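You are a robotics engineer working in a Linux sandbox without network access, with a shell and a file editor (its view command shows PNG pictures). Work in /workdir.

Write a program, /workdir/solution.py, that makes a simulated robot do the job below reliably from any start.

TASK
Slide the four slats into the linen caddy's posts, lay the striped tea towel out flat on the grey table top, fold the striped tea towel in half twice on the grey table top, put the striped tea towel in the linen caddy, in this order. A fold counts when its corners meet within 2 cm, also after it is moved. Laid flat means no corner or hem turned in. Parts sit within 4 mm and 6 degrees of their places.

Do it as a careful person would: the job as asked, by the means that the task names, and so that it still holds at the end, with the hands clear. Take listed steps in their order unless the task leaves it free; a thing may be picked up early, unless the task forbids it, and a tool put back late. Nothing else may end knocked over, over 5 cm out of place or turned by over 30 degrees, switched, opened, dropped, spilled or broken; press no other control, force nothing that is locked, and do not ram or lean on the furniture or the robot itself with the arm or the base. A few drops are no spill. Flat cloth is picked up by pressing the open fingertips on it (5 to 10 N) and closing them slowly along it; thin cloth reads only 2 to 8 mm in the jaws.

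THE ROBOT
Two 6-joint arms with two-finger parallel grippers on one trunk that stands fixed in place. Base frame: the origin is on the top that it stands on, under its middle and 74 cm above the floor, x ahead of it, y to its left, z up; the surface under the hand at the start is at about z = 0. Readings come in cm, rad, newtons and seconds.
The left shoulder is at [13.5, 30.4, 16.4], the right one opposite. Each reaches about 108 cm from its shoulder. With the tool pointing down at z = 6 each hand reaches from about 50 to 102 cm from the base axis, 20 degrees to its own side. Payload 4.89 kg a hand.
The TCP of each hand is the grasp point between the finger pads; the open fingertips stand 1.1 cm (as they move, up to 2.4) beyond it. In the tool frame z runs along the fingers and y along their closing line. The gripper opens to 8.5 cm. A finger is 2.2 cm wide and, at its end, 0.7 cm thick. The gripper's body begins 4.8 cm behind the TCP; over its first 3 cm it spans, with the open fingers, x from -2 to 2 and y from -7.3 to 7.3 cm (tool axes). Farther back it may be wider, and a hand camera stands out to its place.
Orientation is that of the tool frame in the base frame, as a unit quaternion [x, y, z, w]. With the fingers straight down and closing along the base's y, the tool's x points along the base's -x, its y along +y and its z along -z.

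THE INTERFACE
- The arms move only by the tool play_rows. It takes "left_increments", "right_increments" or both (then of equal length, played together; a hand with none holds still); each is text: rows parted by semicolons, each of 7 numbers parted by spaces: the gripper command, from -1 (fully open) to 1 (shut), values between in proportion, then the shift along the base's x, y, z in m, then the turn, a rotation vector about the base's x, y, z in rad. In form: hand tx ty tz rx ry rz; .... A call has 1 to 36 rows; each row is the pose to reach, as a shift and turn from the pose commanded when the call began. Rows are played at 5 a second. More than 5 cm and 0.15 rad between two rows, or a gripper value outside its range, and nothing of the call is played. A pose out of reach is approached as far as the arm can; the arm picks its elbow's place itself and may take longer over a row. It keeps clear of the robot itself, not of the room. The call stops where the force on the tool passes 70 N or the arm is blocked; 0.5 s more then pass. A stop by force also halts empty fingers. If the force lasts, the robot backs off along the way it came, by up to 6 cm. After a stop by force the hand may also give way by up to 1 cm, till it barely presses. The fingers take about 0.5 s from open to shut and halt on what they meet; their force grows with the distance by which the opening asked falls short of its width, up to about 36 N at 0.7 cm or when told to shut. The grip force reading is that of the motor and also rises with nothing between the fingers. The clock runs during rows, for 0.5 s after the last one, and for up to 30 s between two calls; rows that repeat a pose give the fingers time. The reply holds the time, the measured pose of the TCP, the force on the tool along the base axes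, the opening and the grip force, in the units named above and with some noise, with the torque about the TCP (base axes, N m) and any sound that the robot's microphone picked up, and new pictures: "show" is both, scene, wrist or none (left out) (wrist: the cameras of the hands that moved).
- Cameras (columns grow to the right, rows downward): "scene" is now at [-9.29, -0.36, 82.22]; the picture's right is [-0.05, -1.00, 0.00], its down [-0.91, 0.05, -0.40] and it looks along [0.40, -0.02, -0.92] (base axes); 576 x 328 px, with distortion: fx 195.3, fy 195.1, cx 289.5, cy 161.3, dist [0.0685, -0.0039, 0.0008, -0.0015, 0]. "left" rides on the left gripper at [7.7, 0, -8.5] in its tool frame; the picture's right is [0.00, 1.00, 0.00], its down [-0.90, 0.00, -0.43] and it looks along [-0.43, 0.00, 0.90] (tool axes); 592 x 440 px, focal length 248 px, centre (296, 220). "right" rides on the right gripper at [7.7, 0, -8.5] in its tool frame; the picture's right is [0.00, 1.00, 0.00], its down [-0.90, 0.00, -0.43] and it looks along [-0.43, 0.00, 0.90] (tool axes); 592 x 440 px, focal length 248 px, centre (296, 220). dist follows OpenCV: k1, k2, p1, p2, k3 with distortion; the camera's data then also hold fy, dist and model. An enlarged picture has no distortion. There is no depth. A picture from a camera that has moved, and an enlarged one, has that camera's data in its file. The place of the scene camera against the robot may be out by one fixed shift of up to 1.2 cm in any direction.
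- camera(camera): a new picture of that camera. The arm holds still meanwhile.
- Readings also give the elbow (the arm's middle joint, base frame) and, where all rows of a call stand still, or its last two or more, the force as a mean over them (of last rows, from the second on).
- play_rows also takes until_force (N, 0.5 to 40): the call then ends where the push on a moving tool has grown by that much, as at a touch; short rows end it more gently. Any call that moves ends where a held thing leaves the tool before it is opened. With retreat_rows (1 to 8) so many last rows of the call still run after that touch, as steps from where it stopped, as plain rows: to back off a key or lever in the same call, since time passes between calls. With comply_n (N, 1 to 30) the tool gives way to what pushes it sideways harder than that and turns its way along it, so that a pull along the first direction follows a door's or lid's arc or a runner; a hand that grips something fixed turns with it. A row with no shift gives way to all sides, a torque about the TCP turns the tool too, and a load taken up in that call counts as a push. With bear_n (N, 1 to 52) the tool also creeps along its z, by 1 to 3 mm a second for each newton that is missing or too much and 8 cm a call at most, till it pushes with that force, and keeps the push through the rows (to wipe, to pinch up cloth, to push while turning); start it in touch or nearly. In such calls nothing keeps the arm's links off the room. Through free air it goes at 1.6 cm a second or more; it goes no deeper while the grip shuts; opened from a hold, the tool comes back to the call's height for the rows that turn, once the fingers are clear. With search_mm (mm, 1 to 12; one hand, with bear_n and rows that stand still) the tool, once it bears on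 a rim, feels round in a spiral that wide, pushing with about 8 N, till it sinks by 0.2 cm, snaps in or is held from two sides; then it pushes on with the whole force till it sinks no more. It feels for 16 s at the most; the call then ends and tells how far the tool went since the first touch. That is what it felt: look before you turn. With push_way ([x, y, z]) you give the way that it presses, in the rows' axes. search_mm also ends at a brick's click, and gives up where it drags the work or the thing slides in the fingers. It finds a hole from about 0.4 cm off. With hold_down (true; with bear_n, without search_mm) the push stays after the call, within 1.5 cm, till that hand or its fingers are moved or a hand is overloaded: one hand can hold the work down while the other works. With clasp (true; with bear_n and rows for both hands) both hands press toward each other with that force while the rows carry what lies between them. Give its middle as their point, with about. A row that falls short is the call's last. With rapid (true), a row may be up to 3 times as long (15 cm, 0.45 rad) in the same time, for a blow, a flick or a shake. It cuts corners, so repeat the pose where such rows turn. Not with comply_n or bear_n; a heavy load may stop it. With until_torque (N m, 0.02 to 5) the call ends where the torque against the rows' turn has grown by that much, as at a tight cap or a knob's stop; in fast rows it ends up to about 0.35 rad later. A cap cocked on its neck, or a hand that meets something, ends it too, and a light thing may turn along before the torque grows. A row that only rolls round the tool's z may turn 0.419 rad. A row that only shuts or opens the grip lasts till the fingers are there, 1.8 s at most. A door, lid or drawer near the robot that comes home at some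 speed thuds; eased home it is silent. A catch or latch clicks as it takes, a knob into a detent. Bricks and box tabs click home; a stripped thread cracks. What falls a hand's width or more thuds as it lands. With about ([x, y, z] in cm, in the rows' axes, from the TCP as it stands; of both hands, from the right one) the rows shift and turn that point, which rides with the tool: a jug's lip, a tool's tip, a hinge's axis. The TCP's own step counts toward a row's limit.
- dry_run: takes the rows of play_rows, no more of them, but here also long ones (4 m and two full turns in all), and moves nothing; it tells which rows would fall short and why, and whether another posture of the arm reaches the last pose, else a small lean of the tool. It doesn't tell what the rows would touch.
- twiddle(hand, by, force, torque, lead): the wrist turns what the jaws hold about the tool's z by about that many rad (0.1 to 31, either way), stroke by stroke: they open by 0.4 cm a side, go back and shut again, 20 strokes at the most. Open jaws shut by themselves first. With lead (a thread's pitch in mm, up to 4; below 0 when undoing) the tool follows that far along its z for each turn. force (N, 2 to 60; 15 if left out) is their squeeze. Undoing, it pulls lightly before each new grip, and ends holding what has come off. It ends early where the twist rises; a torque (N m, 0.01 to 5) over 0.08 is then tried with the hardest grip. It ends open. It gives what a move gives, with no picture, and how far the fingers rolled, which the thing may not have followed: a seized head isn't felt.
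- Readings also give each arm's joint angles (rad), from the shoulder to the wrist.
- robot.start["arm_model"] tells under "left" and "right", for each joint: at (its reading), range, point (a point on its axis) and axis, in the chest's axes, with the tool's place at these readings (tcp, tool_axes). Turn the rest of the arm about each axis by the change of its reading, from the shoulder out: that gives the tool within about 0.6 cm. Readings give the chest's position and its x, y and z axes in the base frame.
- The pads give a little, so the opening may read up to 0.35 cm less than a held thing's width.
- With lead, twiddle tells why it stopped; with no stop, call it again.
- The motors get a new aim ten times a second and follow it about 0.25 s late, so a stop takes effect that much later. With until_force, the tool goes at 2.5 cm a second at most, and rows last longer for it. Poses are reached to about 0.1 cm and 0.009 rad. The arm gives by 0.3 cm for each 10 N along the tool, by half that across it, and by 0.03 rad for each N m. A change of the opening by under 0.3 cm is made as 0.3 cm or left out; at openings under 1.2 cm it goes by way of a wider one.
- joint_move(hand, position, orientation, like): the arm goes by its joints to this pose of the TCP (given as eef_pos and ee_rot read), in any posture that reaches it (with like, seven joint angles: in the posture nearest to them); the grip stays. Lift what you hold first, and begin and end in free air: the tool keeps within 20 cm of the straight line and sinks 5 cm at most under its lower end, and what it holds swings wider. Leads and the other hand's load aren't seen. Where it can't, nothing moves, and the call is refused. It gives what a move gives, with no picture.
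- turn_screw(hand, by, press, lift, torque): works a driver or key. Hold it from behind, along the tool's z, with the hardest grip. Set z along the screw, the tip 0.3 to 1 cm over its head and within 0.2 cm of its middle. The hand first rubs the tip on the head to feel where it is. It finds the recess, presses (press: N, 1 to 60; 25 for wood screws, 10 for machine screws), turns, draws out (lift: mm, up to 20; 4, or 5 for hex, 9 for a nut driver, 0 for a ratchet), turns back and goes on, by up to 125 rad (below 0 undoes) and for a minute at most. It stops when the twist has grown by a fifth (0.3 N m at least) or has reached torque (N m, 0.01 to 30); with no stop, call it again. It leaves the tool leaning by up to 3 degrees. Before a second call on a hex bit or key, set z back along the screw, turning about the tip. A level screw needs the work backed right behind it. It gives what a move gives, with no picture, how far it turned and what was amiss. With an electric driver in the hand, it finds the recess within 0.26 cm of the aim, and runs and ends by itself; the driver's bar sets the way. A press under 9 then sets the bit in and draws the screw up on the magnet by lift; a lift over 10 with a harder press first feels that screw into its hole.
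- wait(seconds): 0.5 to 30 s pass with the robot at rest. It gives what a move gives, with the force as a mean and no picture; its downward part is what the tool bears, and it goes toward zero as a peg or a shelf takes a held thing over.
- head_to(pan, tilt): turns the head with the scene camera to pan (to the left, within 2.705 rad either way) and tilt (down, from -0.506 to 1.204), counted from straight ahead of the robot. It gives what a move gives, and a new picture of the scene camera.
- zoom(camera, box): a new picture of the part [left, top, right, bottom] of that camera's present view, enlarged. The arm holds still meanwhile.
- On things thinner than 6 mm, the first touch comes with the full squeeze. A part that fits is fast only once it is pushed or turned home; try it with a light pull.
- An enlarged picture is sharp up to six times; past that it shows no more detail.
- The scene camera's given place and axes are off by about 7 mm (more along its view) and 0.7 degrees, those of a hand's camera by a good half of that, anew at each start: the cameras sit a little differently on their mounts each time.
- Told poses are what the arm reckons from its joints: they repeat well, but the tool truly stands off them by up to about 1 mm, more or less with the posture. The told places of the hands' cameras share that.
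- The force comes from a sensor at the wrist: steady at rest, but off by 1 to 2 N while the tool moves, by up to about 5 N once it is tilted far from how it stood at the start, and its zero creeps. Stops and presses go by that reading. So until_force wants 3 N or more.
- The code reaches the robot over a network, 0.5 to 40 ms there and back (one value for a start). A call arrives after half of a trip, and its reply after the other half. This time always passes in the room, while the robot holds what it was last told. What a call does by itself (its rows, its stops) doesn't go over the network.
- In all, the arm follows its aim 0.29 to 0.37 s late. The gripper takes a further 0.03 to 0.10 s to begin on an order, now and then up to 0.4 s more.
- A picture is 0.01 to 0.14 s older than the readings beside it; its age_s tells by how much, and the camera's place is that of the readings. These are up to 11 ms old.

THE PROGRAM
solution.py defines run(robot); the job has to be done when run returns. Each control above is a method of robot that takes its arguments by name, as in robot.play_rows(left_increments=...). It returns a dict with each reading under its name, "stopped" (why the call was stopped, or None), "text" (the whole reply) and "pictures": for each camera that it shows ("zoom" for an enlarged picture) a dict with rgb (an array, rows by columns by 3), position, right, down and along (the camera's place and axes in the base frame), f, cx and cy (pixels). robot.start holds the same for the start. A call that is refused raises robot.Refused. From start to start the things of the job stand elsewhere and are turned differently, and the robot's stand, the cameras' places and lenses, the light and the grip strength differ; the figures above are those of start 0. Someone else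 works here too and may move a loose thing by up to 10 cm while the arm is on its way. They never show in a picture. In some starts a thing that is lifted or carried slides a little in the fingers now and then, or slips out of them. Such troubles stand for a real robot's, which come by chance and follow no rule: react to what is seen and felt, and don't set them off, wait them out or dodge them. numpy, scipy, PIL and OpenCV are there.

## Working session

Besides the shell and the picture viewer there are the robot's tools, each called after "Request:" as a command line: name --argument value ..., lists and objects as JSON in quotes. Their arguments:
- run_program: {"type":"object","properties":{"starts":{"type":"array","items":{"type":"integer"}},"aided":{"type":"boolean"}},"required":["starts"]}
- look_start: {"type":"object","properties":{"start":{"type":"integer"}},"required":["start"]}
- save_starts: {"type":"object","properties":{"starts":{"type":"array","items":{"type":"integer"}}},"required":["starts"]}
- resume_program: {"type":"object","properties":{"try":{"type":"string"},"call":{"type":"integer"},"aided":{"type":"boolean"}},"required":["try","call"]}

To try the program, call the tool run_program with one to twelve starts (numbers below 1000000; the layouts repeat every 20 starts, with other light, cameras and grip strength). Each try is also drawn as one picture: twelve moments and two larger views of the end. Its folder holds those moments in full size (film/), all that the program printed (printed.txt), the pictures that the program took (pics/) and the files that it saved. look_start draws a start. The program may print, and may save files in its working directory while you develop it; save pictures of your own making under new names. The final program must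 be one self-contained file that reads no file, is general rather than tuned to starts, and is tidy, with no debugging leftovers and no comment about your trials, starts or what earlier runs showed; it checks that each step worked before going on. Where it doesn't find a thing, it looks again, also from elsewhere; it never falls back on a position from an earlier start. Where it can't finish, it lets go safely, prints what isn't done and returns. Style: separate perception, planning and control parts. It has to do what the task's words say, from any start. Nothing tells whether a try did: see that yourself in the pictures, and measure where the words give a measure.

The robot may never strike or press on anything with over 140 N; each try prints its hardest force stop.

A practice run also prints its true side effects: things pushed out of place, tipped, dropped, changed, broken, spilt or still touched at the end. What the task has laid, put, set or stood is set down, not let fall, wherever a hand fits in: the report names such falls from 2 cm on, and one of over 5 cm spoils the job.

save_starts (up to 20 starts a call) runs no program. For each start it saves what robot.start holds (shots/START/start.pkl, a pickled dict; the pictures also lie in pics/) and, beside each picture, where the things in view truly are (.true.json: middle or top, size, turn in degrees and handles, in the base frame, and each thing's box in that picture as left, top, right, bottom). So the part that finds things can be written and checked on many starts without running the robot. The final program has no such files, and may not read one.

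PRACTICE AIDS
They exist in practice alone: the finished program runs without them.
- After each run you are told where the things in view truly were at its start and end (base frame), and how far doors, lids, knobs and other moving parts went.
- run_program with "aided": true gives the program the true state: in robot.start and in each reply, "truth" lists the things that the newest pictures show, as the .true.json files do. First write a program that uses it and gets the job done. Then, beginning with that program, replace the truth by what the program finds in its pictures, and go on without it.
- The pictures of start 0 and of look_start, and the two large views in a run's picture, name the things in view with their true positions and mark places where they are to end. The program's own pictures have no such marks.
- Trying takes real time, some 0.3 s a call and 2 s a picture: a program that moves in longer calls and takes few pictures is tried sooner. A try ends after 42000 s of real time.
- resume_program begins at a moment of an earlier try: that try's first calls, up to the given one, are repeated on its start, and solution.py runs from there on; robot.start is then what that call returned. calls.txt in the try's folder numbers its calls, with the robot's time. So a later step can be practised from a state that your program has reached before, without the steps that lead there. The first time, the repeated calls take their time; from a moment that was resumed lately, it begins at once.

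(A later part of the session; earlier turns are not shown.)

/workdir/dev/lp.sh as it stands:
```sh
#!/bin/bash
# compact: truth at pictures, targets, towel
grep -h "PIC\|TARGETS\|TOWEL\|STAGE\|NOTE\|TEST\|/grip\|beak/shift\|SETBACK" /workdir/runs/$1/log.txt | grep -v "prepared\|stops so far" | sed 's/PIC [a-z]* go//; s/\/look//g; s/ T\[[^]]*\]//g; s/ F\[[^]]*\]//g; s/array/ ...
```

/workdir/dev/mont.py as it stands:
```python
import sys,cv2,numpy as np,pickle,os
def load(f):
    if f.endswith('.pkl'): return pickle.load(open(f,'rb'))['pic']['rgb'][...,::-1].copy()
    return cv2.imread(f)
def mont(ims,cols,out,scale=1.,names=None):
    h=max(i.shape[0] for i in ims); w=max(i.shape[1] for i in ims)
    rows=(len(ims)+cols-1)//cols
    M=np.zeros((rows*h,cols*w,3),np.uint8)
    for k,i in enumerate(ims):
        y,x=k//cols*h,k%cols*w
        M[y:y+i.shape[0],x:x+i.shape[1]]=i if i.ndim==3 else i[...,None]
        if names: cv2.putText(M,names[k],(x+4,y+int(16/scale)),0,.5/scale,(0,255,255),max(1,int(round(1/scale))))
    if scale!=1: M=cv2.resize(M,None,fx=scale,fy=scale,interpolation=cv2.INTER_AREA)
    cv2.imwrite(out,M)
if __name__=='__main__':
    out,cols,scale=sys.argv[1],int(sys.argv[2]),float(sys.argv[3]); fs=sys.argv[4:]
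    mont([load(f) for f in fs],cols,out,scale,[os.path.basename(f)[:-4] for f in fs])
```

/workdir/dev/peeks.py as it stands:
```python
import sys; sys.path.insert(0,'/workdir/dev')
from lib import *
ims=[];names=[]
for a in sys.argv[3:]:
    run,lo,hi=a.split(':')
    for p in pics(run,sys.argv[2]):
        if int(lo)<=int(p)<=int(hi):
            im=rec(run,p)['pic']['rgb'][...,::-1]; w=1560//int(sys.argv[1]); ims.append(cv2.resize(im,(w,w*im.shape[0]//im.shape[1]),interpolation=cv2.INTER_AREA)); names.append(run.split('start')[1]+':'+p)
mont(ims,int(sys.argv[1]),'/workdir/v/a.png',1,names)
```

Request:
resume_program --try "015_start1" --call 92 --aided true

```text
start 1: the program ran to its end; ended at 313 s after 68 calls; force stops 0; side effects: none; picture: runs/054_start1/film.png
truly, at the start (base frame, cm): linen caddy middle [46.4, 8.1, 3.2], turned 91.0 degrees; long green slat middle [46.7, 23.8, 3.3], turned -177.0 degrees; short green slat middle [46.6, 27.2, 3.3], turned -177.0 degrees; short green slat middle [46.4, 30.5, 3.3], turned -177.0 degrees; long green slat middle [46.2, 33.9, 3.3], turned -177.0 degrees; striped tea towel middle [44.3, -27.4, 2.1], its own corners [[32.4, -29.8, 0.1], [35.9, -20.3, 0.1], [41.0, -20.1, 0.1], [53.1, -34.0, 0.1]], 21% lying open; grey table top top [27.0, -11.0, 0.0], turned 90.0 degrees; linen caddy top [46.4, 8.1, 0.8], turned 91.0 degrees; slat rack middle [46.5, 28.9, 1.1], turned 93.0 degrees
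truly, at the end (base frame, cm): linen caddy middle [46.4, 8.1, 3.2], turned 91.0 degrees; long green slat middle [46.7, 23.8, 3.3], turned -177.0 degrees; short green slat middle [46.6, 27.2, 3.3], turned -177.0 degrees; short green slat middle [46.4, 30.5, 3.3], turned -177.0 degrees; long green slat middle [46.2, 33.9, 3.3], turned -177.0 degrees; striped tea towel middle [45.7, 3.4, 1.3], its own corners [[60.7, 5.0, 0.9], [54.8, 15.5, 1.9], [57.2, 6.6, 1.0], [57.8, -6.0, 0.8]], 36% lying open; grey table top top [27.0, -11.0, 0.0], turned 90.0 degrees; linen caddy top [46.4, 8.1, 0.8], turned 91.0 degrees; slat rack middle [46.5, 28.9, 1.1], turned 93.0 degrees
```

```bash
cd /workdir; for r in 053_start2 054_start1; do bash dev/lp.sh $r 150 | tail -n +5; done; python3 dev/peeks.py 4 "" 053_start2:22:70 054_start1:22:70
```

```text
#15 /foldB1/beak/peek ([[58.6, -55.1, 0.1], [31.5, -53.7, 0.1], [33.9, -7.8, 0.1], [61.2, -9.4, 0.2]], 0.91, 3.4)
TEST 41.686674550663014 0.35
TEST 42.08667455066301 0.29999999999999993
TEST 42.48667455066301 2.0500000000000003
#24 /foldB1/grip | l [39.07, -10.04, 3.03] y-89.8 op3.04 | r [39.04, -52.48, 2.99] y89.8 op3.04 
#29 /overview ([[52.8, -54.9, 0.5], [53.0, -54.5, 0.5], [52.6, -8.8, 0.5], [53.1, -9.5, 0.6]], 0.52, 1.3)
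TOWEL  area 0.56 size [15.47 46.41 15.81 46.65] uneven 1.1 oblong [[37.5, -7.6], [52.9, -8.6], [53.2, -55.0], [37.4, -54.2]]
STAGE fold1
TEST [ 37.75 -31.  ] [ 54.1  -31.83] [ 53.05 -31.76]
#34 /foldB2/beak/shift/move | l [51.4, -31.84, 4.48] y-179.7 op1.08 | r [39.55, -31.79, 4.34] y0.2 op0.59 
#35 /foldB2/beak/peek ([[52.6, -52.2, 0.4], [52.6, -52.2, 0.2], [52.7, -11.6, 0.4], [53.5, -12.7, 0.5]], 0.45, 4.0)
#38 /foldB2/scene ([[51.5, -23.9, 2.9], [45.1, -25.1, 0.4], [39.3, -17.6, 0.1], [51.6, -21.6, 4.4]], 0.09, 26.1)
#41 /foldB2/scene ([[71.1, -10.6, 2.8], [72.4, -19.1, -0.2], [66.0, -24.8, 0.1], [70.0, -10.8, 4.4]], 0.09, 25.7)
#43 /foldB2/peek ([[58.5, -11.2, 0.1], [60.6, -20.0, 0.9], [59.9, -26.9, 0.1], [56.6, -11.3, 0.1]], 0.31, 2.7)
#45 /foldB2/grip | l [37.13, -10.43, 3.3] y-89.8 op3.04 | r [37.04, -22.08, 3.33] y89.8 op3.01 
#47 /foldB2/peek ([[58.5, -11.3, 0.1], [60.6, -20.1, 0.9], [59.8, -27.0, 0.1], [56.5, -11.4, 0.1]], 0.33, 3.4)
TOWEL  area 0.34 size [23.05 22.02 21.17 16.02] uneven 3.9 oblong [[35.7, -8.2], [58.5, -11.1], [54.9, -32.8], [35.6, -24.2]]
STAGE fold2
#58 /stowB/beak/shift/move | l [37.12, -10.41, 4.45] y-89.8 op1.05 | r [36.93, -22.07, 4.48] y89.8 op0.59 
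#59 /stowB/beak/peek ([[56.7, -11.0, 0.1], [59.0, -19.7, 0.9], [58.6, -26.7, 0.1], [54.8, -11.0, 0.1]], 0.3, 5.1)
#62 /stowB/scene ([[64.9, 13.8, 10.4], [65.6, 5.0, 7.2], [62.7, -1.9, 7.3], [64.6, 14.0, 11.3]], 0.07, 33.0)
#64 /stowB/scene ([[57.3, 13.4, 0.9], [59.4, 6.5, 2.1], [59.9, -0.7, 0.9], [55.8, 13.7, 0.9]], 0.3, 4.8)
#65 /stowB/grip | l [37.75, 13.37, 4.21] y-89.4 op2.24 | r [37.75, 1.72, 4.06] y90.3 op2.2 
#67 /stowB/peek ([[57.3, 13.5, 0.9], [59.5, 6.5, 2.1], [60.0, -0.7, 0.9], [55.8, 13.7, 0.9]], 0.32, 4.4)
TEST 41.051961690708104 0.04999999999999999
TEST 41.4519616907081 0.2
TEST 41.8519616907081 0.25000000000000006
TEST 42.2519616907081 1.0999999999999999
TEST 42.6519616907081 2.85
#23 /foldB1/grip | l [39.13, -9.54, 3.06] y-89.5 op3.04 | r [38.98, -52.22, 2.99] y89.8 op2.96 
#28 /overview ([[52.5, -54.6, 0.1], [52.4, -53.9, 1.9], [52.9, -8.8, 0.2], [53.1, -8.9, 0.1]], 0.51, 1.9)
TOWEL  area 0.55 size [15.71 45.94 15.9  46.47] uneven 1.2 oblong [[37.5, -7.2], [53.1, -8.7], [53.0, -54.7], [37.1, -53.6]]
STAGE fold1
TEST [ 38.05 -30.42] [ 54.25 -31.57] [ 53.03 -31.69]
#33 /foldB2/beak/shift/move | l [51.47, -31.72, 4.49] y-179.9 op0.92 | r [39.75, -31.65, 4.39] y-0.5 op0.53 
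#34 /foldB2/beak/peek ([[52.7, -52.4, 0.1], [52.9, -51.1, 1.7], [50.4, -11.4, 0.2], [50.6, -11.5, 0.1]], 0.45, 4.2)
#37 /foldB2/scene ([[45.7, -25.9, 0.1], [53.9, -21.8, 5.5], [48.1, -20.4, 3.5], [37.7, -22.4, 0.4]], 0.1, 26.1)
#40 /foldB2/scene ([[71.4, -19.1, -1.7], [69.0, -8.2, 5.3], [68.3, -12.6, 3.4], [71.1, -24.9, 0.2]], 0.1, 26.1)
#42 /foldB2/peek ([[61.6, -19.4, 0.1], [56.4, -8.9, 0.9], [52.8, -13.3, 0.2], [56.9, -29.7, 0.7]], 0.33, 3.8)
#44 /foldB2/grip | l [37.08, -10.07, 3.32] y-89.6 op2.99 | r [36.89, -21.69, 3.35] y89.7 op2.99 
#46 /foldB2/peek ([[61.6, -19.4, 0.1], [56.4, -9.0, 1.0], [52.8, -13.3, 0.1], [57.0, -29.7, 0.7]], 0.33, 3.7)
TOWEL  area 0.35 size [22.09 21.31 21.56 16.98] uneven 4.7 oblong [[34.7, -8.0], [56.7, -8.7], [57.3, -30.0], [36.3, -24.9]]
STAGE fold2
#55 /stowB/beak/shift/move | l [37.14, -10.08, 4.48] y-89.4 op0.27 | r [36.85, -21.66, 4.51] y89.6 op0.41 
#56 /stowB/beak/peek ([[60.2, -19.2, 0.1], [54.5, -8.9, 1.0], [51.7, -13.3, 0.1], [56.0, -29.7, 0.8]], 0.31, 4.9)
#59 /stowB/scene ([[63.7, 3.9, 5.4], [63.0, 16.1, 12.2], [62.3, 7.6, 8.6], [65.0, -3.1, 7.8]], 0.09, 32.8)
#61 /stowB/scene ([[60.8, 5.0, 0.9], [54.9, 15.5, 1.9], [57.3, 6.6, 1.0], [57.9, -6.0, 0.8]], 0.34, 4.7)
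#62 /stowB/grip | l [37.24, 13.73, 4.2] y-88.5 op2.16 | r [37.21, 2.24, 4.49] y90.5 op2.24 
#64 /stowB/peek ([[60.7, 5.0, 0.9], [54.8, 15.5, 1.9], [57.2, 6.6, 1.0], [57.8, -6.0, 0.8]], 0.36, 4.7)
```

View /workdir/v/a.png

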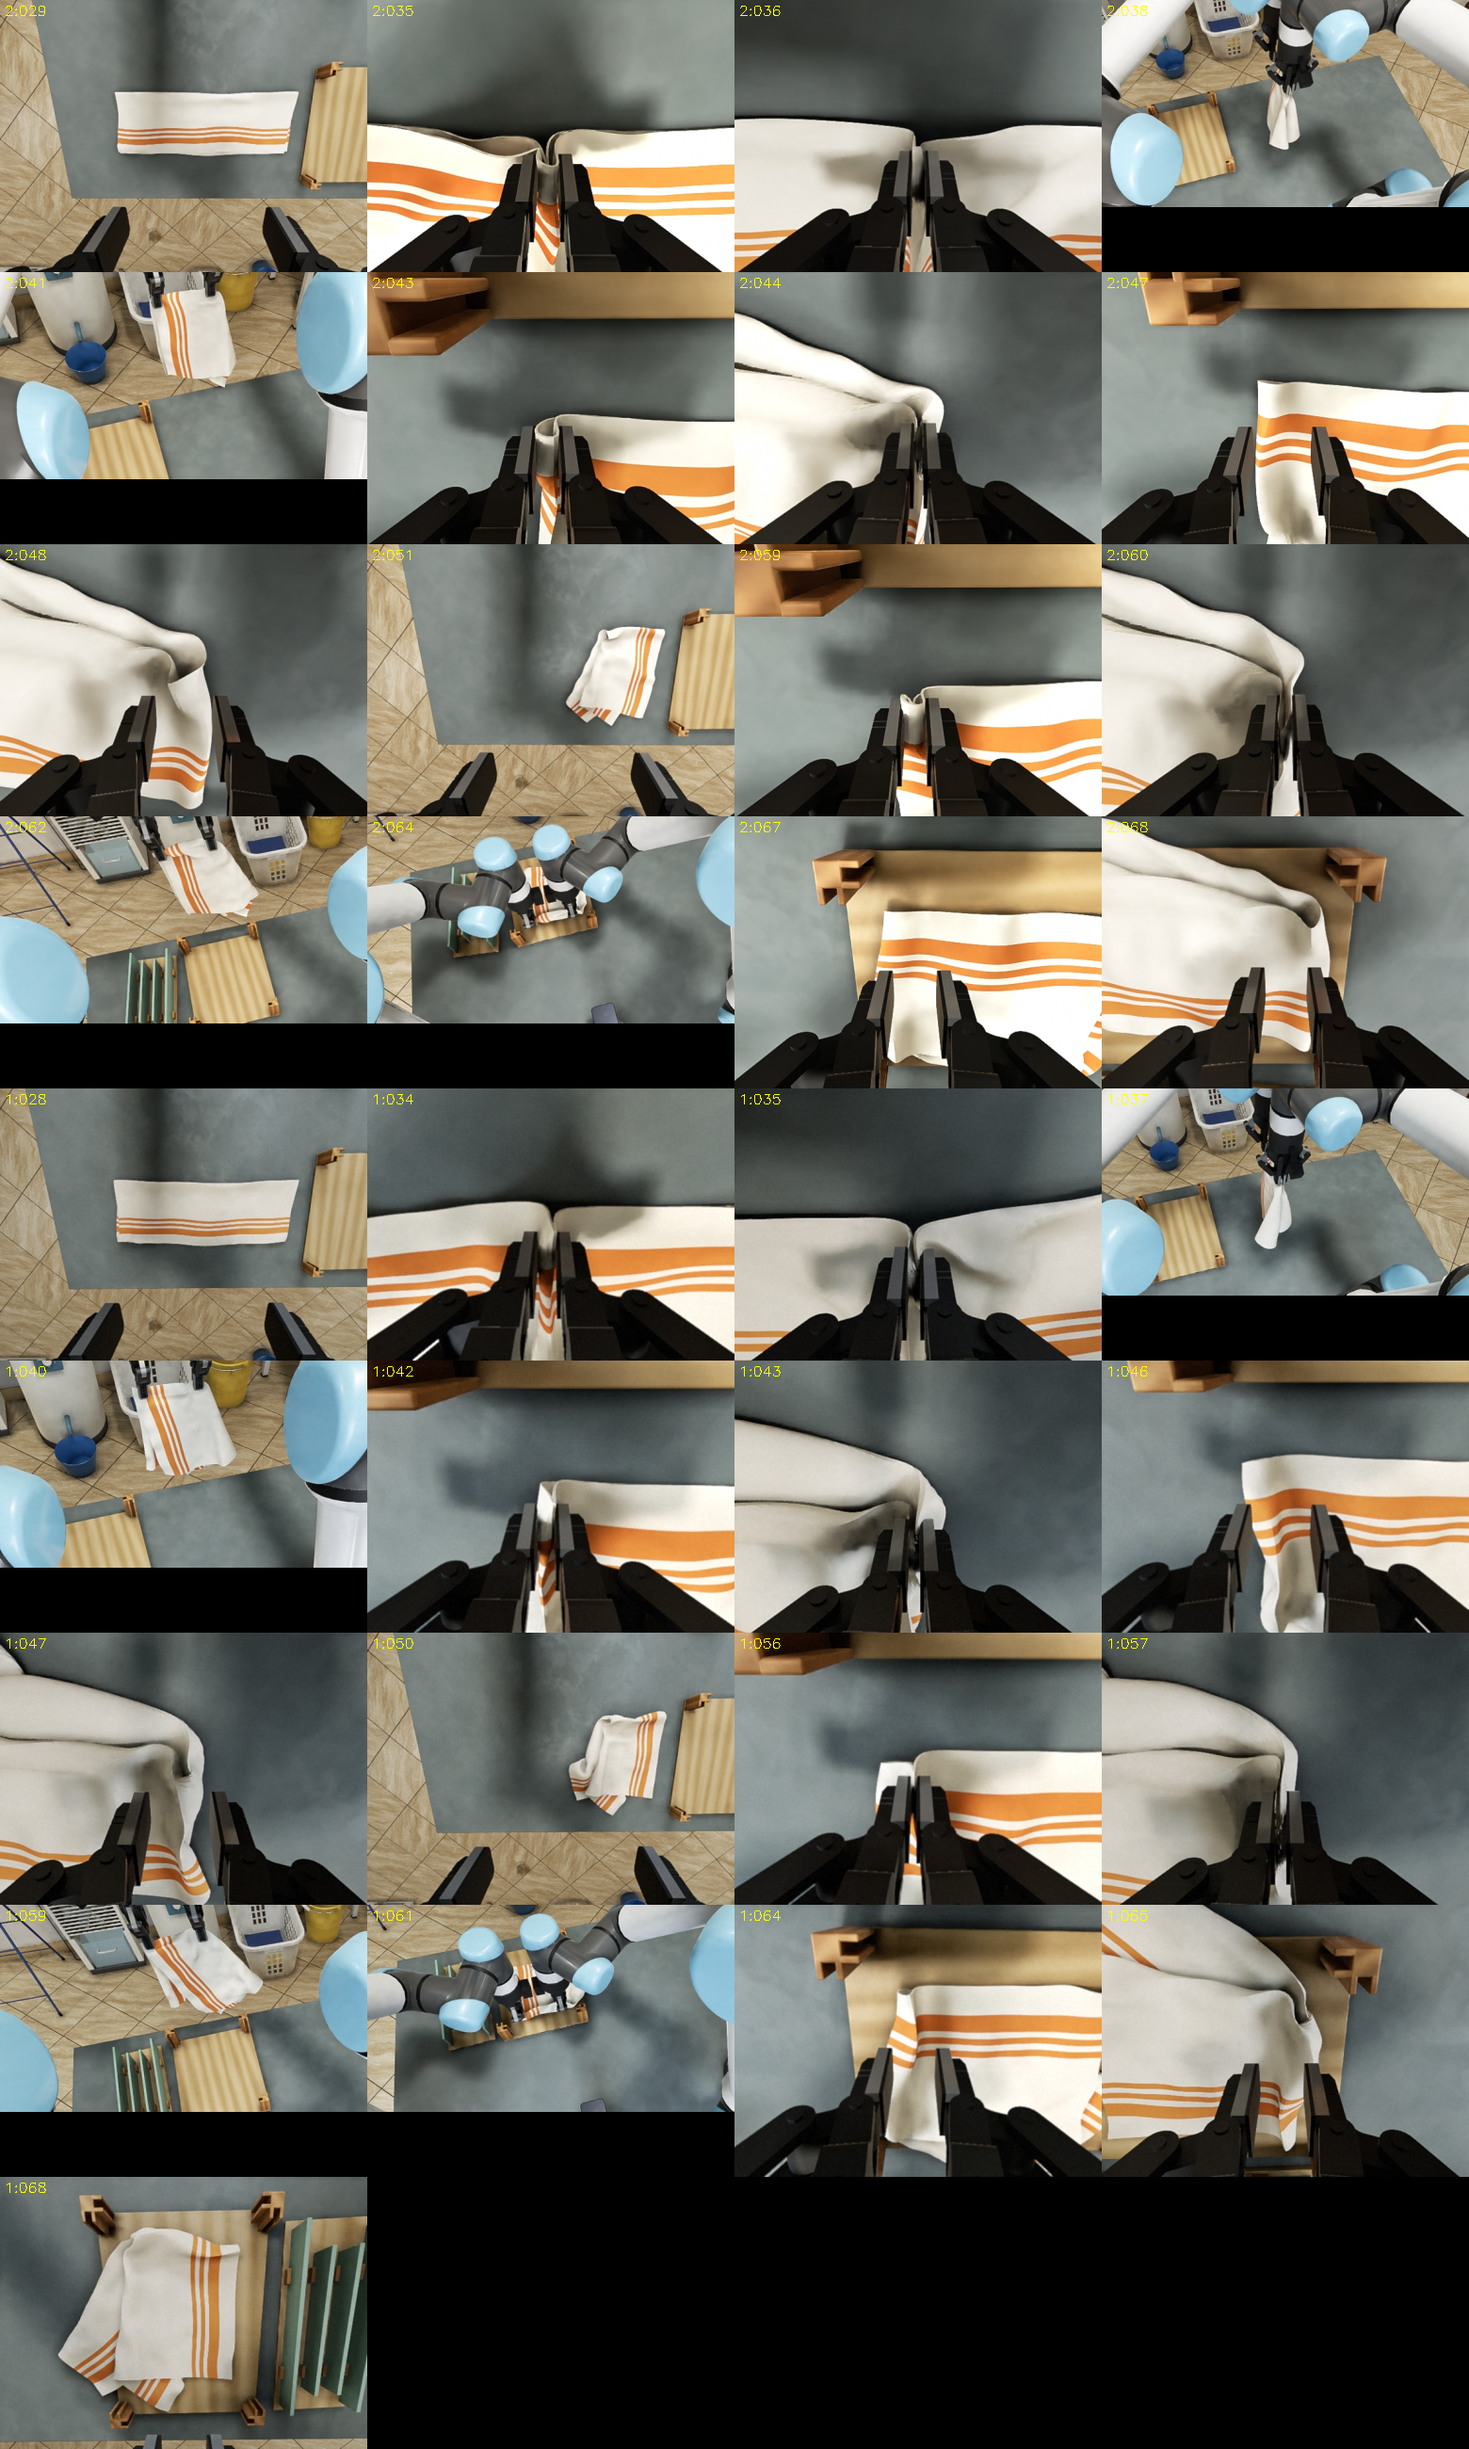

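```bash
cd /workdir; for r in $(ls runs | grep -E "^0(1[6-9]|[234][0-9])_"); do echo "== $r $(grep -o "go/[a-zA-Z0-9_]*" runs/$r/log.txt | uniq | sort -u | grep -v "setup\|look\|quick\|view_from" | tr '\n' ' ')"; grep -E "(pinch|rake|beak)/shift" runs/$r/log.txt | sed -E 's/#([0-9]+) t=[0-9.]+ //; s/\/shift\/move//; s/\| ([lr]) [^o]*op/\1/g' | tr '\n' ';'; echo; grep PIC runs/$r/log.txt | tail -1 | grep -o "(\[\[.*"; done 2>/dev/null | cut -c1-200
```

```text
== 016_start1 go/fold 
go/fold/pinch l0.2 r0.24 ;go/fold/pinch l0.56 r0.2 ;
([[47.8, -8.0, 1.9], [47.9, -9.2, 0.1], [49.2, -11.2, 0.1], [49.7, -9.9, 0.1]], 0.27, 2.6)
== 017_start1 go/peek go/push go/rest go/shift go/travel 

([[57.5, -25.0, 4.0], [58.0, -21.6, 5.7], [57.0, -21.7, 3.7], [56.7, -22.1, 3.6]], 0.1, 19.1)
== 018_start1 go/peek go/push go/rest go/shift go/travel 

([[57.7, -24.9, 4.1], [57.4, -21.7, 4.6], [56.1, -21.9, 3.4], [56.6, -22.0, 3.4]], 0.09, 19.1)
== 019_start1 go/peek go/push go/rest go/shift go/travel 

([[57.2, -25.4, 3.6], [57.5, -22.2, 4.6], [55.8, -22.3, 3.0], [56.3, -22.4, 3.1]], 0.09, 19.3)
== 020_start1 go/peek go/push go/rest go/shift go/travel 

([[56.2, -25.8, 3.9], [56.2, -22.2, 4.8], [40.7, -16.2, 0.2], [47.6, -24.8, 0.1]], 0.14, 20.0)
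== 021_start1 go/move go/push go/rest go/see go/shift go/travel 

([[58.9, -34.7, 2.4], [59.8, -12.9, 1.2], [59.0, -11.4, 0.4], [58.6, -36.0, 0.1]], 0.46, 6.0)
== 022_start1 go/grip go/peek go/push go/rest go/shift go/travel 

([[57.6, -26.6, 4.7], [57.1, -24.0, 5.3], [43.9, -14.2, 0.4], [46.7, -33.0, 0.1]], 0.2, 19.6)
== 023_start1 go/grip go/peek go/push go/rest go/shift go/travel 

([[58.1, -25.9, 5.0], [57.5, -23.5, 5.7], [48.8, -20.5, 0.4], [48.2, -30.5, 0.1]], 0.14, 19.8)
== 024_start1 go/grip go/peek go/push go/rest go/shift go/travel 

([[57.4, -26.1, 4.9], [56.7, -22.0, 4.2], [56.0, -22.5, 3.8], [56.5, -23.0, 3.9]], 0.09, 19.6)
== 025_start1 go/peek go/push go/rest go/shift go/travel 

([[57.8, -25.3, 4.1], [56.7, -23.2, 3.3], [48.6, -14.8, 0.4], [46.0, -31.6, 0.1]], 0.18, 18.9)
== 026_start1 go/peek go/push go/rest go/shift go/travel 

([[58.6, -25.6, 5.5], [56.8, -20.9, 5.2], [55.9, -21.1, 4.8], [57.0, -21.4, 4.1]], 0.13, 19.0)
== 027_start1 go/peek go/push go/rest go/shift go/travel 

([[58.0, -27.1, 4.8], [56.5, -22.5, 4.4], [55.7, -22.9, 3.5], [57.1, -24.0, 4.2]], 0.12, 19.2)
== 028_start1 go/peek go/push go/rest go/shift go/travel 

([[56.8, -24.8, 3.7], [57.1, -22.1, 3.5], [57.7, -9.3, 0.5], [56.1, -39.2, 0.1]], 0.38, 19.0)
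== 029_start1 go/peek go/push go/rest go/shift go/travel 

([[57.7, -25.9, 6.1], [56.5, -21.6, 5.1], [54.9, -21.8, 3.5], [56.6, -22.6, 5.5]], 0.07, 20.5)
== 030_start1 go/move go/travel 

([[56.4, -38.6, 2.5], [57.4, -8.4, 1.3], [57.1, -8.4, 0.4], [56.2, -39.6, 0.1]], 0.52, 2.5)
== 031_start1 go/carry go/grip go/peek go/push go/rest go/shift go/travel 

([[59.8, -7.8, 2.1], [56.8, -8.2, 0.1], [58.4, -9.2, 0.1], [61.0, -8.4, 0.1]], 0.26, 4.3)
== 032_start1 go/carry go/grip go/peek go/push go/rest go/shift go/travel 

([[59.5, -8.3, 2.4], [59.9, -8.9, 0.1], [60.8, -10.3, 0.1], [60.9, -8.2, 0.1]], 0.26, 4.1)
== 033_start1 go/carry go/grip go/peek go/push go/rest go/shift go/travel 

([[59.0, -7.9, 2.2], [59.3, -9.5, 0.1], [59.6, -10.0, 0.2], [60.3, -8.6, 0.1]], 0.27, 3.0)
== 034_start1 go/carry go/grip go/peek go/push go/rest go/shift go/travel 

([[59.4, -7.6, 1.4], [60.2, -9.3, 0.1], [53.3, -27.1, 0.1], [65.4, -29.4, 0.1]], 0.33, 4.7)
== 035_start1 go/fold2 
go/fold2/rake l0.27 r0.44 ;
([[55.9, -28.0, 1.0], [53.9, -28.2, 1.1], [52.7, -26.3, 1.1], [55.3, -28.0, 0.1]], 0.28, 2.1)
== 036_start1 go/move go/push go/rest go/see go/shift go/travel 

([[29.8, -52.8, 1.2], [60.8, -53.3, 0.9], [60.6, -7.5, 0.1], [29.3, -8.2, 0.9]], 0.99, 1.2)
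== 037_start2 go/fold go/fold2z 
go/fold/pinch l0.21 r0.21 ;go/fold2z/rake l0.28 r0.32 ;
([[54.8, -12.0, 0.7], [57.4, -11.1, 0.3], [56.9, -10.8, 0.5], [53.4, -9.3, 0.5]], 0.27, 2.6)
== 038_start2 go/test 
go/test/beak r0.35 ;go/test/beak r0.49 ;go/test/beak r0.0 ;go/test/beak r0.32 ;
([[32.3, -27.4, 0.1], [37.1, -18.7, 0.1], [41.9, -17.7, 0.2], [56.5, -25.6, 0.1]], 0.23, 6.1)
== 039_start2 go/test 
go/test/beak r0.32 ;go/test/beak r0.24 ;go/test/beak r0.21 ;go/test/beak r0.28 ;
([[57.7, -8.9, 0.3], [55.6, -39.9, 0.2], [56.0, -39.7, 0.1], [56.1, -8.5, 0.1]], 0.5, 2.0)
== 040_start2 go/fold 
go/fold/take/beak l0.28 r0.28 ;
([[60.8, -53.5, 0.1], [30.0, -52.1, 0.1], [33.0, -8.7, 4.3], [62.0, -10.1, 2.2]], 0.91, 4.3)
== 041_start2 go/fold 
go/fold/take/beak l0.24 r0.24 ;go/fold/take/beak l0.24 r0.28 ;
([[48.6, -30.1, 8.5], [44.0, -27.8, 0.2], [42.9, -27.3, 0.1], [50.5, -28.2, 7.6]], 0.24, 10.1)
== 042_start2 go/fold go/stow 
go/fold/take/beak l0.21 r0.21 ;go/fold/take/beak l0.24 r0.28 ;go/stow/take/beak l0.17 r0.63 ;
([[37.9, -7.6, 24.5], [36.2, -5.8, 23.2], [36.9, -6.2, 22.2], [38.0, -7.4, 23.7]], 0.13, 26.4)
== 043_start2 go/fold 
go/fold/take/beak l0.17 r0.28 ;
([[60.8, -53.8, 0.1], [30.1, -52.6, 0.1], [32.2, -7.9, 2.8], [62.2, -9.4, 1.2]], 0.95, 3.0)
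== 044_start2 go/fold 
go/fold/take/beak l0.21 r0.21 ;go/fold/take/beak l0.03 r0.32 ;
([[37.4, -8.8, 2.0], [37.1, -38.7, 0.9], [34.7, -36.8, 0.1], [37.7, -9.2, 2.7]], 0.49, 4.9)
== 045_start2 go/fold go/relay go/stow 
go/relay/beak l0.21 r0.24 ;go/fold/beak l0.21 r0.24 ;go/fold/beak l0.49 r0.38 ;go/stow/beak l0.53 r0.49 ;
([[59.5, 1.2, 1.1], [56.9, -1.0, 0.9], [56.7, 0.9, 1.4], [55.6, -1.0, 1.0]], 0.28, 3.4)
== 046_start2 go/fold go/relay go/stow 
go/relay/beak l0.21 r0.24 ;go/fold/beak l0.24 r0.24 ;go/fold/beak l0.49 r0.38 ;go/stow/beak l0.45 r0.66 ;
([[59.7, 1.4, 1.5], [58.6, 2.0, 0.9], [58.6, 4.5, 1.3], [54.5, -2.6, 0.9]], 0.29, 2.9)
== 047_start2 go/foldB1 go/foldB2 go/stowB 
go/foldB1/beak l0.28 r0.24 ;go/foldB2/beak r0.38 ;go/stowB/beak r0.32 ;
([[56.6, 16.8, 0.9], [57.6, 15.1, 0.9], [55.4, 11.8, 1.0], [56.4, 12.3, 0.9]], 0.29, 3.4)
== 048_start1 go/foldB1 go/foldB2 go/stowB 
go/foldB1/beak l0.27 r0.24 ;go/foldB2/beak r0.24 ;go/stowB/beak r0.44 ;
([[56.8, 13.5, 1.1], [55.7, 13.0, 3.4], [51.9, 13.9, 1.4], [52.1, 12.8, 1.7]], 0.27, 3.5)
== 049_start2 go/travel 

([[55.8, -55.1, 0.7], [56.1, -54.8, 0.7], [55.9, -9.0, 0.5], [56.4, -9.6, 0.6]], 0.53, 1.6)
```

```bash
cd /workdir; for r in $(ls runs | grep -E "^0(1[7-9]|2[0-9]|3[1-4])_"); do echo "$r $(grep "go/shift" runs/$r/log.txt | sed -E 's/#([0-9]+) t=[0-9.]+ //; s/go\/shift\/move//; s/\| ([lr]) [^o]*op/\1/g' | tr '\n' ';')"; done | cut -c1-150; for r in 020 029 034; do echo; sed -n '/^def go/,$p' runs/${r}_start1/solution.py | grep -v "corrections\|watch\|TowelFolder" | cut -c1-230; grep -n "^P = \|^P=\|^VAR\|^PAR" runs/${r}_start1/solution.py | cut -c1-400; done; python3 -c "import mujoco" ; python3 -c "import numba"; which gcc g++ cc
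```

```text
017_start1  l0.77 r0.15 ; l0.77 r0.15 ;
018_start1  l0.53 r0.2 ; l0.41 r0.2 ;
019_start1  l0.41 r0.2 ; l0.41 r0.2 ;
020_start1  l1.16 r0.32 ; l1.16 r0.32 ;
021_start1  l0.41 ; l0.41 ;
022_start1  l1.92 r1.92 ; l1.04 r0.2 ; l1.04 r0.2 ;
023_start1  l2.07 r2.07 ; l1.09 r0.32 ; l1.09 r0.32 ;
024_start1  l1.68 r1.68 ; l0.53 r0.2 ; l0.53 r0.2 ;
025_start1  l0.24 r0.2 ;
026_start1  l0.27 r0.56 ;
027_start1  l0.27 r0.15 ;
028_start1  l0.24 r0.0 ;
029_start1  l0.36 r0.32 ;
031_start1  l1.96 r2.01 ;
032_start1  l1.16 r1.16 ; l2.01 r2.01 ;
033_start1  l1.16 r1.21 ; l1.96 r2.01 ;
034_start1  l1.16 r1.16 ; l2.01 r2.01 ;

def go(robot):
    f = setup(robot); arms = f.arms; log(P)
    mid, way = np.array([45.9, -23.15]), direction(np.radians(-2.0))
    near, far = mid - (11.6 - 1.5) * way, mid + (11.6 - P['aside']) * way
    poses = Rail((near + far) / 2, distance(near, far), 0.0, heading(way) - np.pi / 2).poses(); width = P['w']
    arms.travel({hand: pose.shifted(1.5 * UP) for hand, pose in poses.items()}, width=width)
    for hand in poses: arms.push(hand, -2.8 * UP, 4.0)
    peek(f, [LEFT])
    parts = np.linspace(0.0, 1.0, int(width / P['step']) + 1); widths = width * (1 - parts)
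    if P['bear']:
        for h in HANDS: arms.follow({h: [arms.aims[h]] * (len(widths) + 4)}, {h: [width] * 4 + list(widths)}, bear_n=P['bear'])
    else:
        depths = P['press'] - P['fade'] * parts - 0.02 * (np.arange(len(parts)) % 2) + tip_reach(width) - [tip_reach(w) for w in widths]
        base = dict(arms.aims)
        for d, w in zip(depths, widths): arms.follow({h: [base[h].shifted(-d * UP)] for h in HANDS}, {h: [w] for h in HANDS})
    peek(f, [LEFT])
    arms.shift(HANDS, 1.5 * UP); peek(f, [LEFT])
    arms.shift(HANDS, 16 * UP, step=2.0); arms.rest(); peek(f, [LEFT])
1781:P = dict(press=0.28, aside=1.5, w=5.0, step=0.55, bear=0, single=True, fade=0.06)

def go(robot):
    f = setup(robot); arms = f.arms; log(P)
    mid, way = np.array([45.9, -23.55 + P['off']]), direction(np.radians(-2.3))
    near, far = mid - (11.6 - 1.8) * way, mid + (11.6 - P['aside']) * way
    poses = Rail((near + far) / 2, distance(near, far), 0.0, heading(way) - np.pi / 2).poses(); width = P['w']
    arms.travel({hand: pose.shifted(1.5 * UP) for hand, pose in poses.items()}, width=width)
    for hand in poses: arms.push(hand, -2.8 * UP, 4.0)
    widths = np.linspace(width, 0, int(width / P['step']) + 1)
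    depths = P['press'] - 0.02 * (np.arange(len(widths)) % 2) + tip_reach(width) - [tip_reach(w) for w in widths]
    base = dict(arms.aims)
    arms.follow({h: [base[h].shifted(-d * UP) for d in depths] for h in HANDS}, {h: widths for h in HANDS})
    peek(f, [LEFT])
    arms.shift(HANDS, 17.5 * UP, step=2.0); arms.rest(); peek(f, [LEFT])
1781:P = dict(press=0.3, aside=2.2, w=5.0, step=0.55, off=0.0)

def go(robot):
    f = setup(robot); arms = f.arms; log(P)
    near, far = np.array([36.5, -22.78 + P['off']]), np.array([55.1, -23.88 + P['off']])
    rail = Rail((near + far) / 2, distance(near, far), 0.0, heading(far - near) - np.pi / 2); poses = rail.poses(); width = P['w']
    arms.travel({hand: pose.shifted(1.5 * UP) for hand, pose in poses.items()}, width=width)
    for hand in poses: arms.push(hand, -2.8 * UP, 4.0)
    widths = np.linspace(width, P['stop'], int((width - P['stop']) / P['step']) + 1)
    depths = P['press'] - 0.02 * (np.arange(len(widths)) % 2) + tip_reach(width) - [tip_reach(w) for w in widths]
    base = dict(arms.aims)
    arms.follow({h: [base[h].shifted(-d * UP) for d in depths] for h in HANDS}, {h: widths for h in HANDS})
    peek(f, [LEFT])
    if P['stop']:
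        arms.shift(HANDS, (P['press'] + P['rise']) * UP); arms.grip(HANDS, 0.0); peek(f, [LEFT])
    carry(f, replace(rail, height=17.5), step=2.0); arms.rest(); peek(f, [LEFT])
    out = Rail(np.array([70.0, -20.0]), rail.spacing, 17.5)
    carry(f, replace(out, middle=np.array([50.0, -20])), out); arms.rest()
    carry(f, replace(out, middle=out.middle - [2.0, 0], height=7), replace(out, middle=np.array([46.0, -20]), height=0.5), step=2.0)
    peek(f, HANDS); arms.grip(HANDS, 2.0); arms.shift(HANDS, 3 * UP, step=1.5); peek(f, HANDS); f.look()
1781:P = dict(press=0.3, w=4.6, step=0.55, off=0.0, stop=1.3, rise=0.0)Traceback (most recent call last):
  File "<string>", line 1, in <module>
    import numba
ModuleNotFoundError: No module named 'numba'
which: no gcc in (/usr/local/sbin:/usr/local/bin:/usr/sbin:/usr/bin:/sbin:/bin)
which: no g++ in (/usr/local/sbin:/usr/local/bin:/usr/sbin:/usr/bin:/sbin:/bin)
which: no cc in (/usr/local/sbin:/usr/local/bin:/usr/sbin:/usr/bin:/sbin:/bin)
```

```bash
cd /workdir; cat dev/lib.py | head -40; python3 - <<'E'
import sys,glob,json; sys.path.insert(0,'dev')
from lib import *
import pickle
ims=[];names=[]
for s in range(20):
    d=pickle.load(open(f'shots/{s}/start.pkl','rb'))
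    im=d['pictures']['scene']['rgb'][20:260,280:576,::-1]; ims.append(np.ascontiguousarray(im)); names.append(str(s))
mont(ims,5,'v/a.png',1,names)
E
```

```text
import glob,pickle,json,sys,time,os
for _f in sorted(glob.glob('/workdir/src/*.py')): exec(compile(open(_f).read(),_f,'exec'),globals())
from mont import mont
np.set_printoptions(precision=3,suppress=True,linewidth=170)
def snap(run,name): return View.of(pickle.load(open(f'/workdir/runs/{run}/snap_{name}.pkl','rb'))['pic'])
def truth0(s): return json.load(open(f'/workdir/shots/{s%20}/pics/000_scene.true.json'))['things']
def drawm(m,pose,s=2):
    im=cv2.resize(m.view.rgb[...,::-1],None,fx=s,fy=s,interpolation=cv2.INTER_CUBIC); e=m.errors(pose)
    for p,q,x in zip(m.view.pixels(pose.outward(m.points)),m.pixels,e):
        cv2.circle(im,tuple(np.round((p+.5)*s-.5).astype(int).tolist()),1,(255,0,0) if abs(x)<1 else (0,0,255),-1)
    return im
def rec(run,name): return pickle.load(open(f'/workdir/runs/{run}/snap_{int(name):03d}.pkl','rb'))
def tagged(run,tag):
    L=open(f'/workdir/runs/{run}/log.txt').read().split('\n')
    return ['%03d'%int(L[i-1].split()[0][1:]) for i,l in enumerate(L) if l.startswith(tag)]
def pics(run,pat=''):
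    return ['%03d'%int(l.split()[0][1:]) for l in open(f'/workdir/runs/{run}/log.txt') if ' PIC ' in l and pat in l]
def u8(x,lo=0,hi=1): return np.clip((np.asarray(x,float)-lo)/(hi-lo)*255,0,255).astype(np.uint8)
def room_of(s):
    T=truth0(s); c=[t for t in T if t['name']=='linen caddy'][0]; tb=[t for t in T if 'table' in t['name']][0]
    return Room(tb['top'][0]+39.5,tb['top'][1]-59.45,caddy_body(Pose(at_height(c['centre']),spin(np.radians(c['yaw']-90)))))
def draw_towel(v,room,truth=None,box=((-46,3),(-2,72)),scale=1.):
    rgb,seen=v.from_above(TOWEL_MAP,CLOTH_TOP); im=rgb[...,::-1].astype(np.uint8).copy(); im[~seen]=0; t=Towel.seen_in(v,room)
    px=lambda p: tuple(int(round(x)) for x in TOWEL_MAP.cells(p)[::-1])
    if t:
        cv2.polylines(im,[np.array([px(p) for p in t.outline])],True,(0,0,255),1)
        for c in t.corners:
            cv2.circle(im,px(c.place),4,(0,255,0) if c.is_true else (255,0,255),1)
            if c.score>0: cv2.line(im,px(c.place),px(c.place+5*c.score*c.hem),(0,200,0),2)
    for th in truth or []:
        for c in th.get('own_corners',[]): cv2.circle(im,px(c),2,(255,0,0),-1)
    a=TOWEL_MAP.cells([room.far+box[0][0],room.right+box[1][0]]).astype(int).clip(0); b=TOWEL_MAP.cells([room.far+box[0][1],room.right+box[1][1]]).astype(int)
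    im=im[a[0]:b[0],a[1]:b[1]][::-1,::-1]
    return t,cv2.resize(im,None,fx=scale,fy=scale,interpolation=cv2.INTER_AREA)
```

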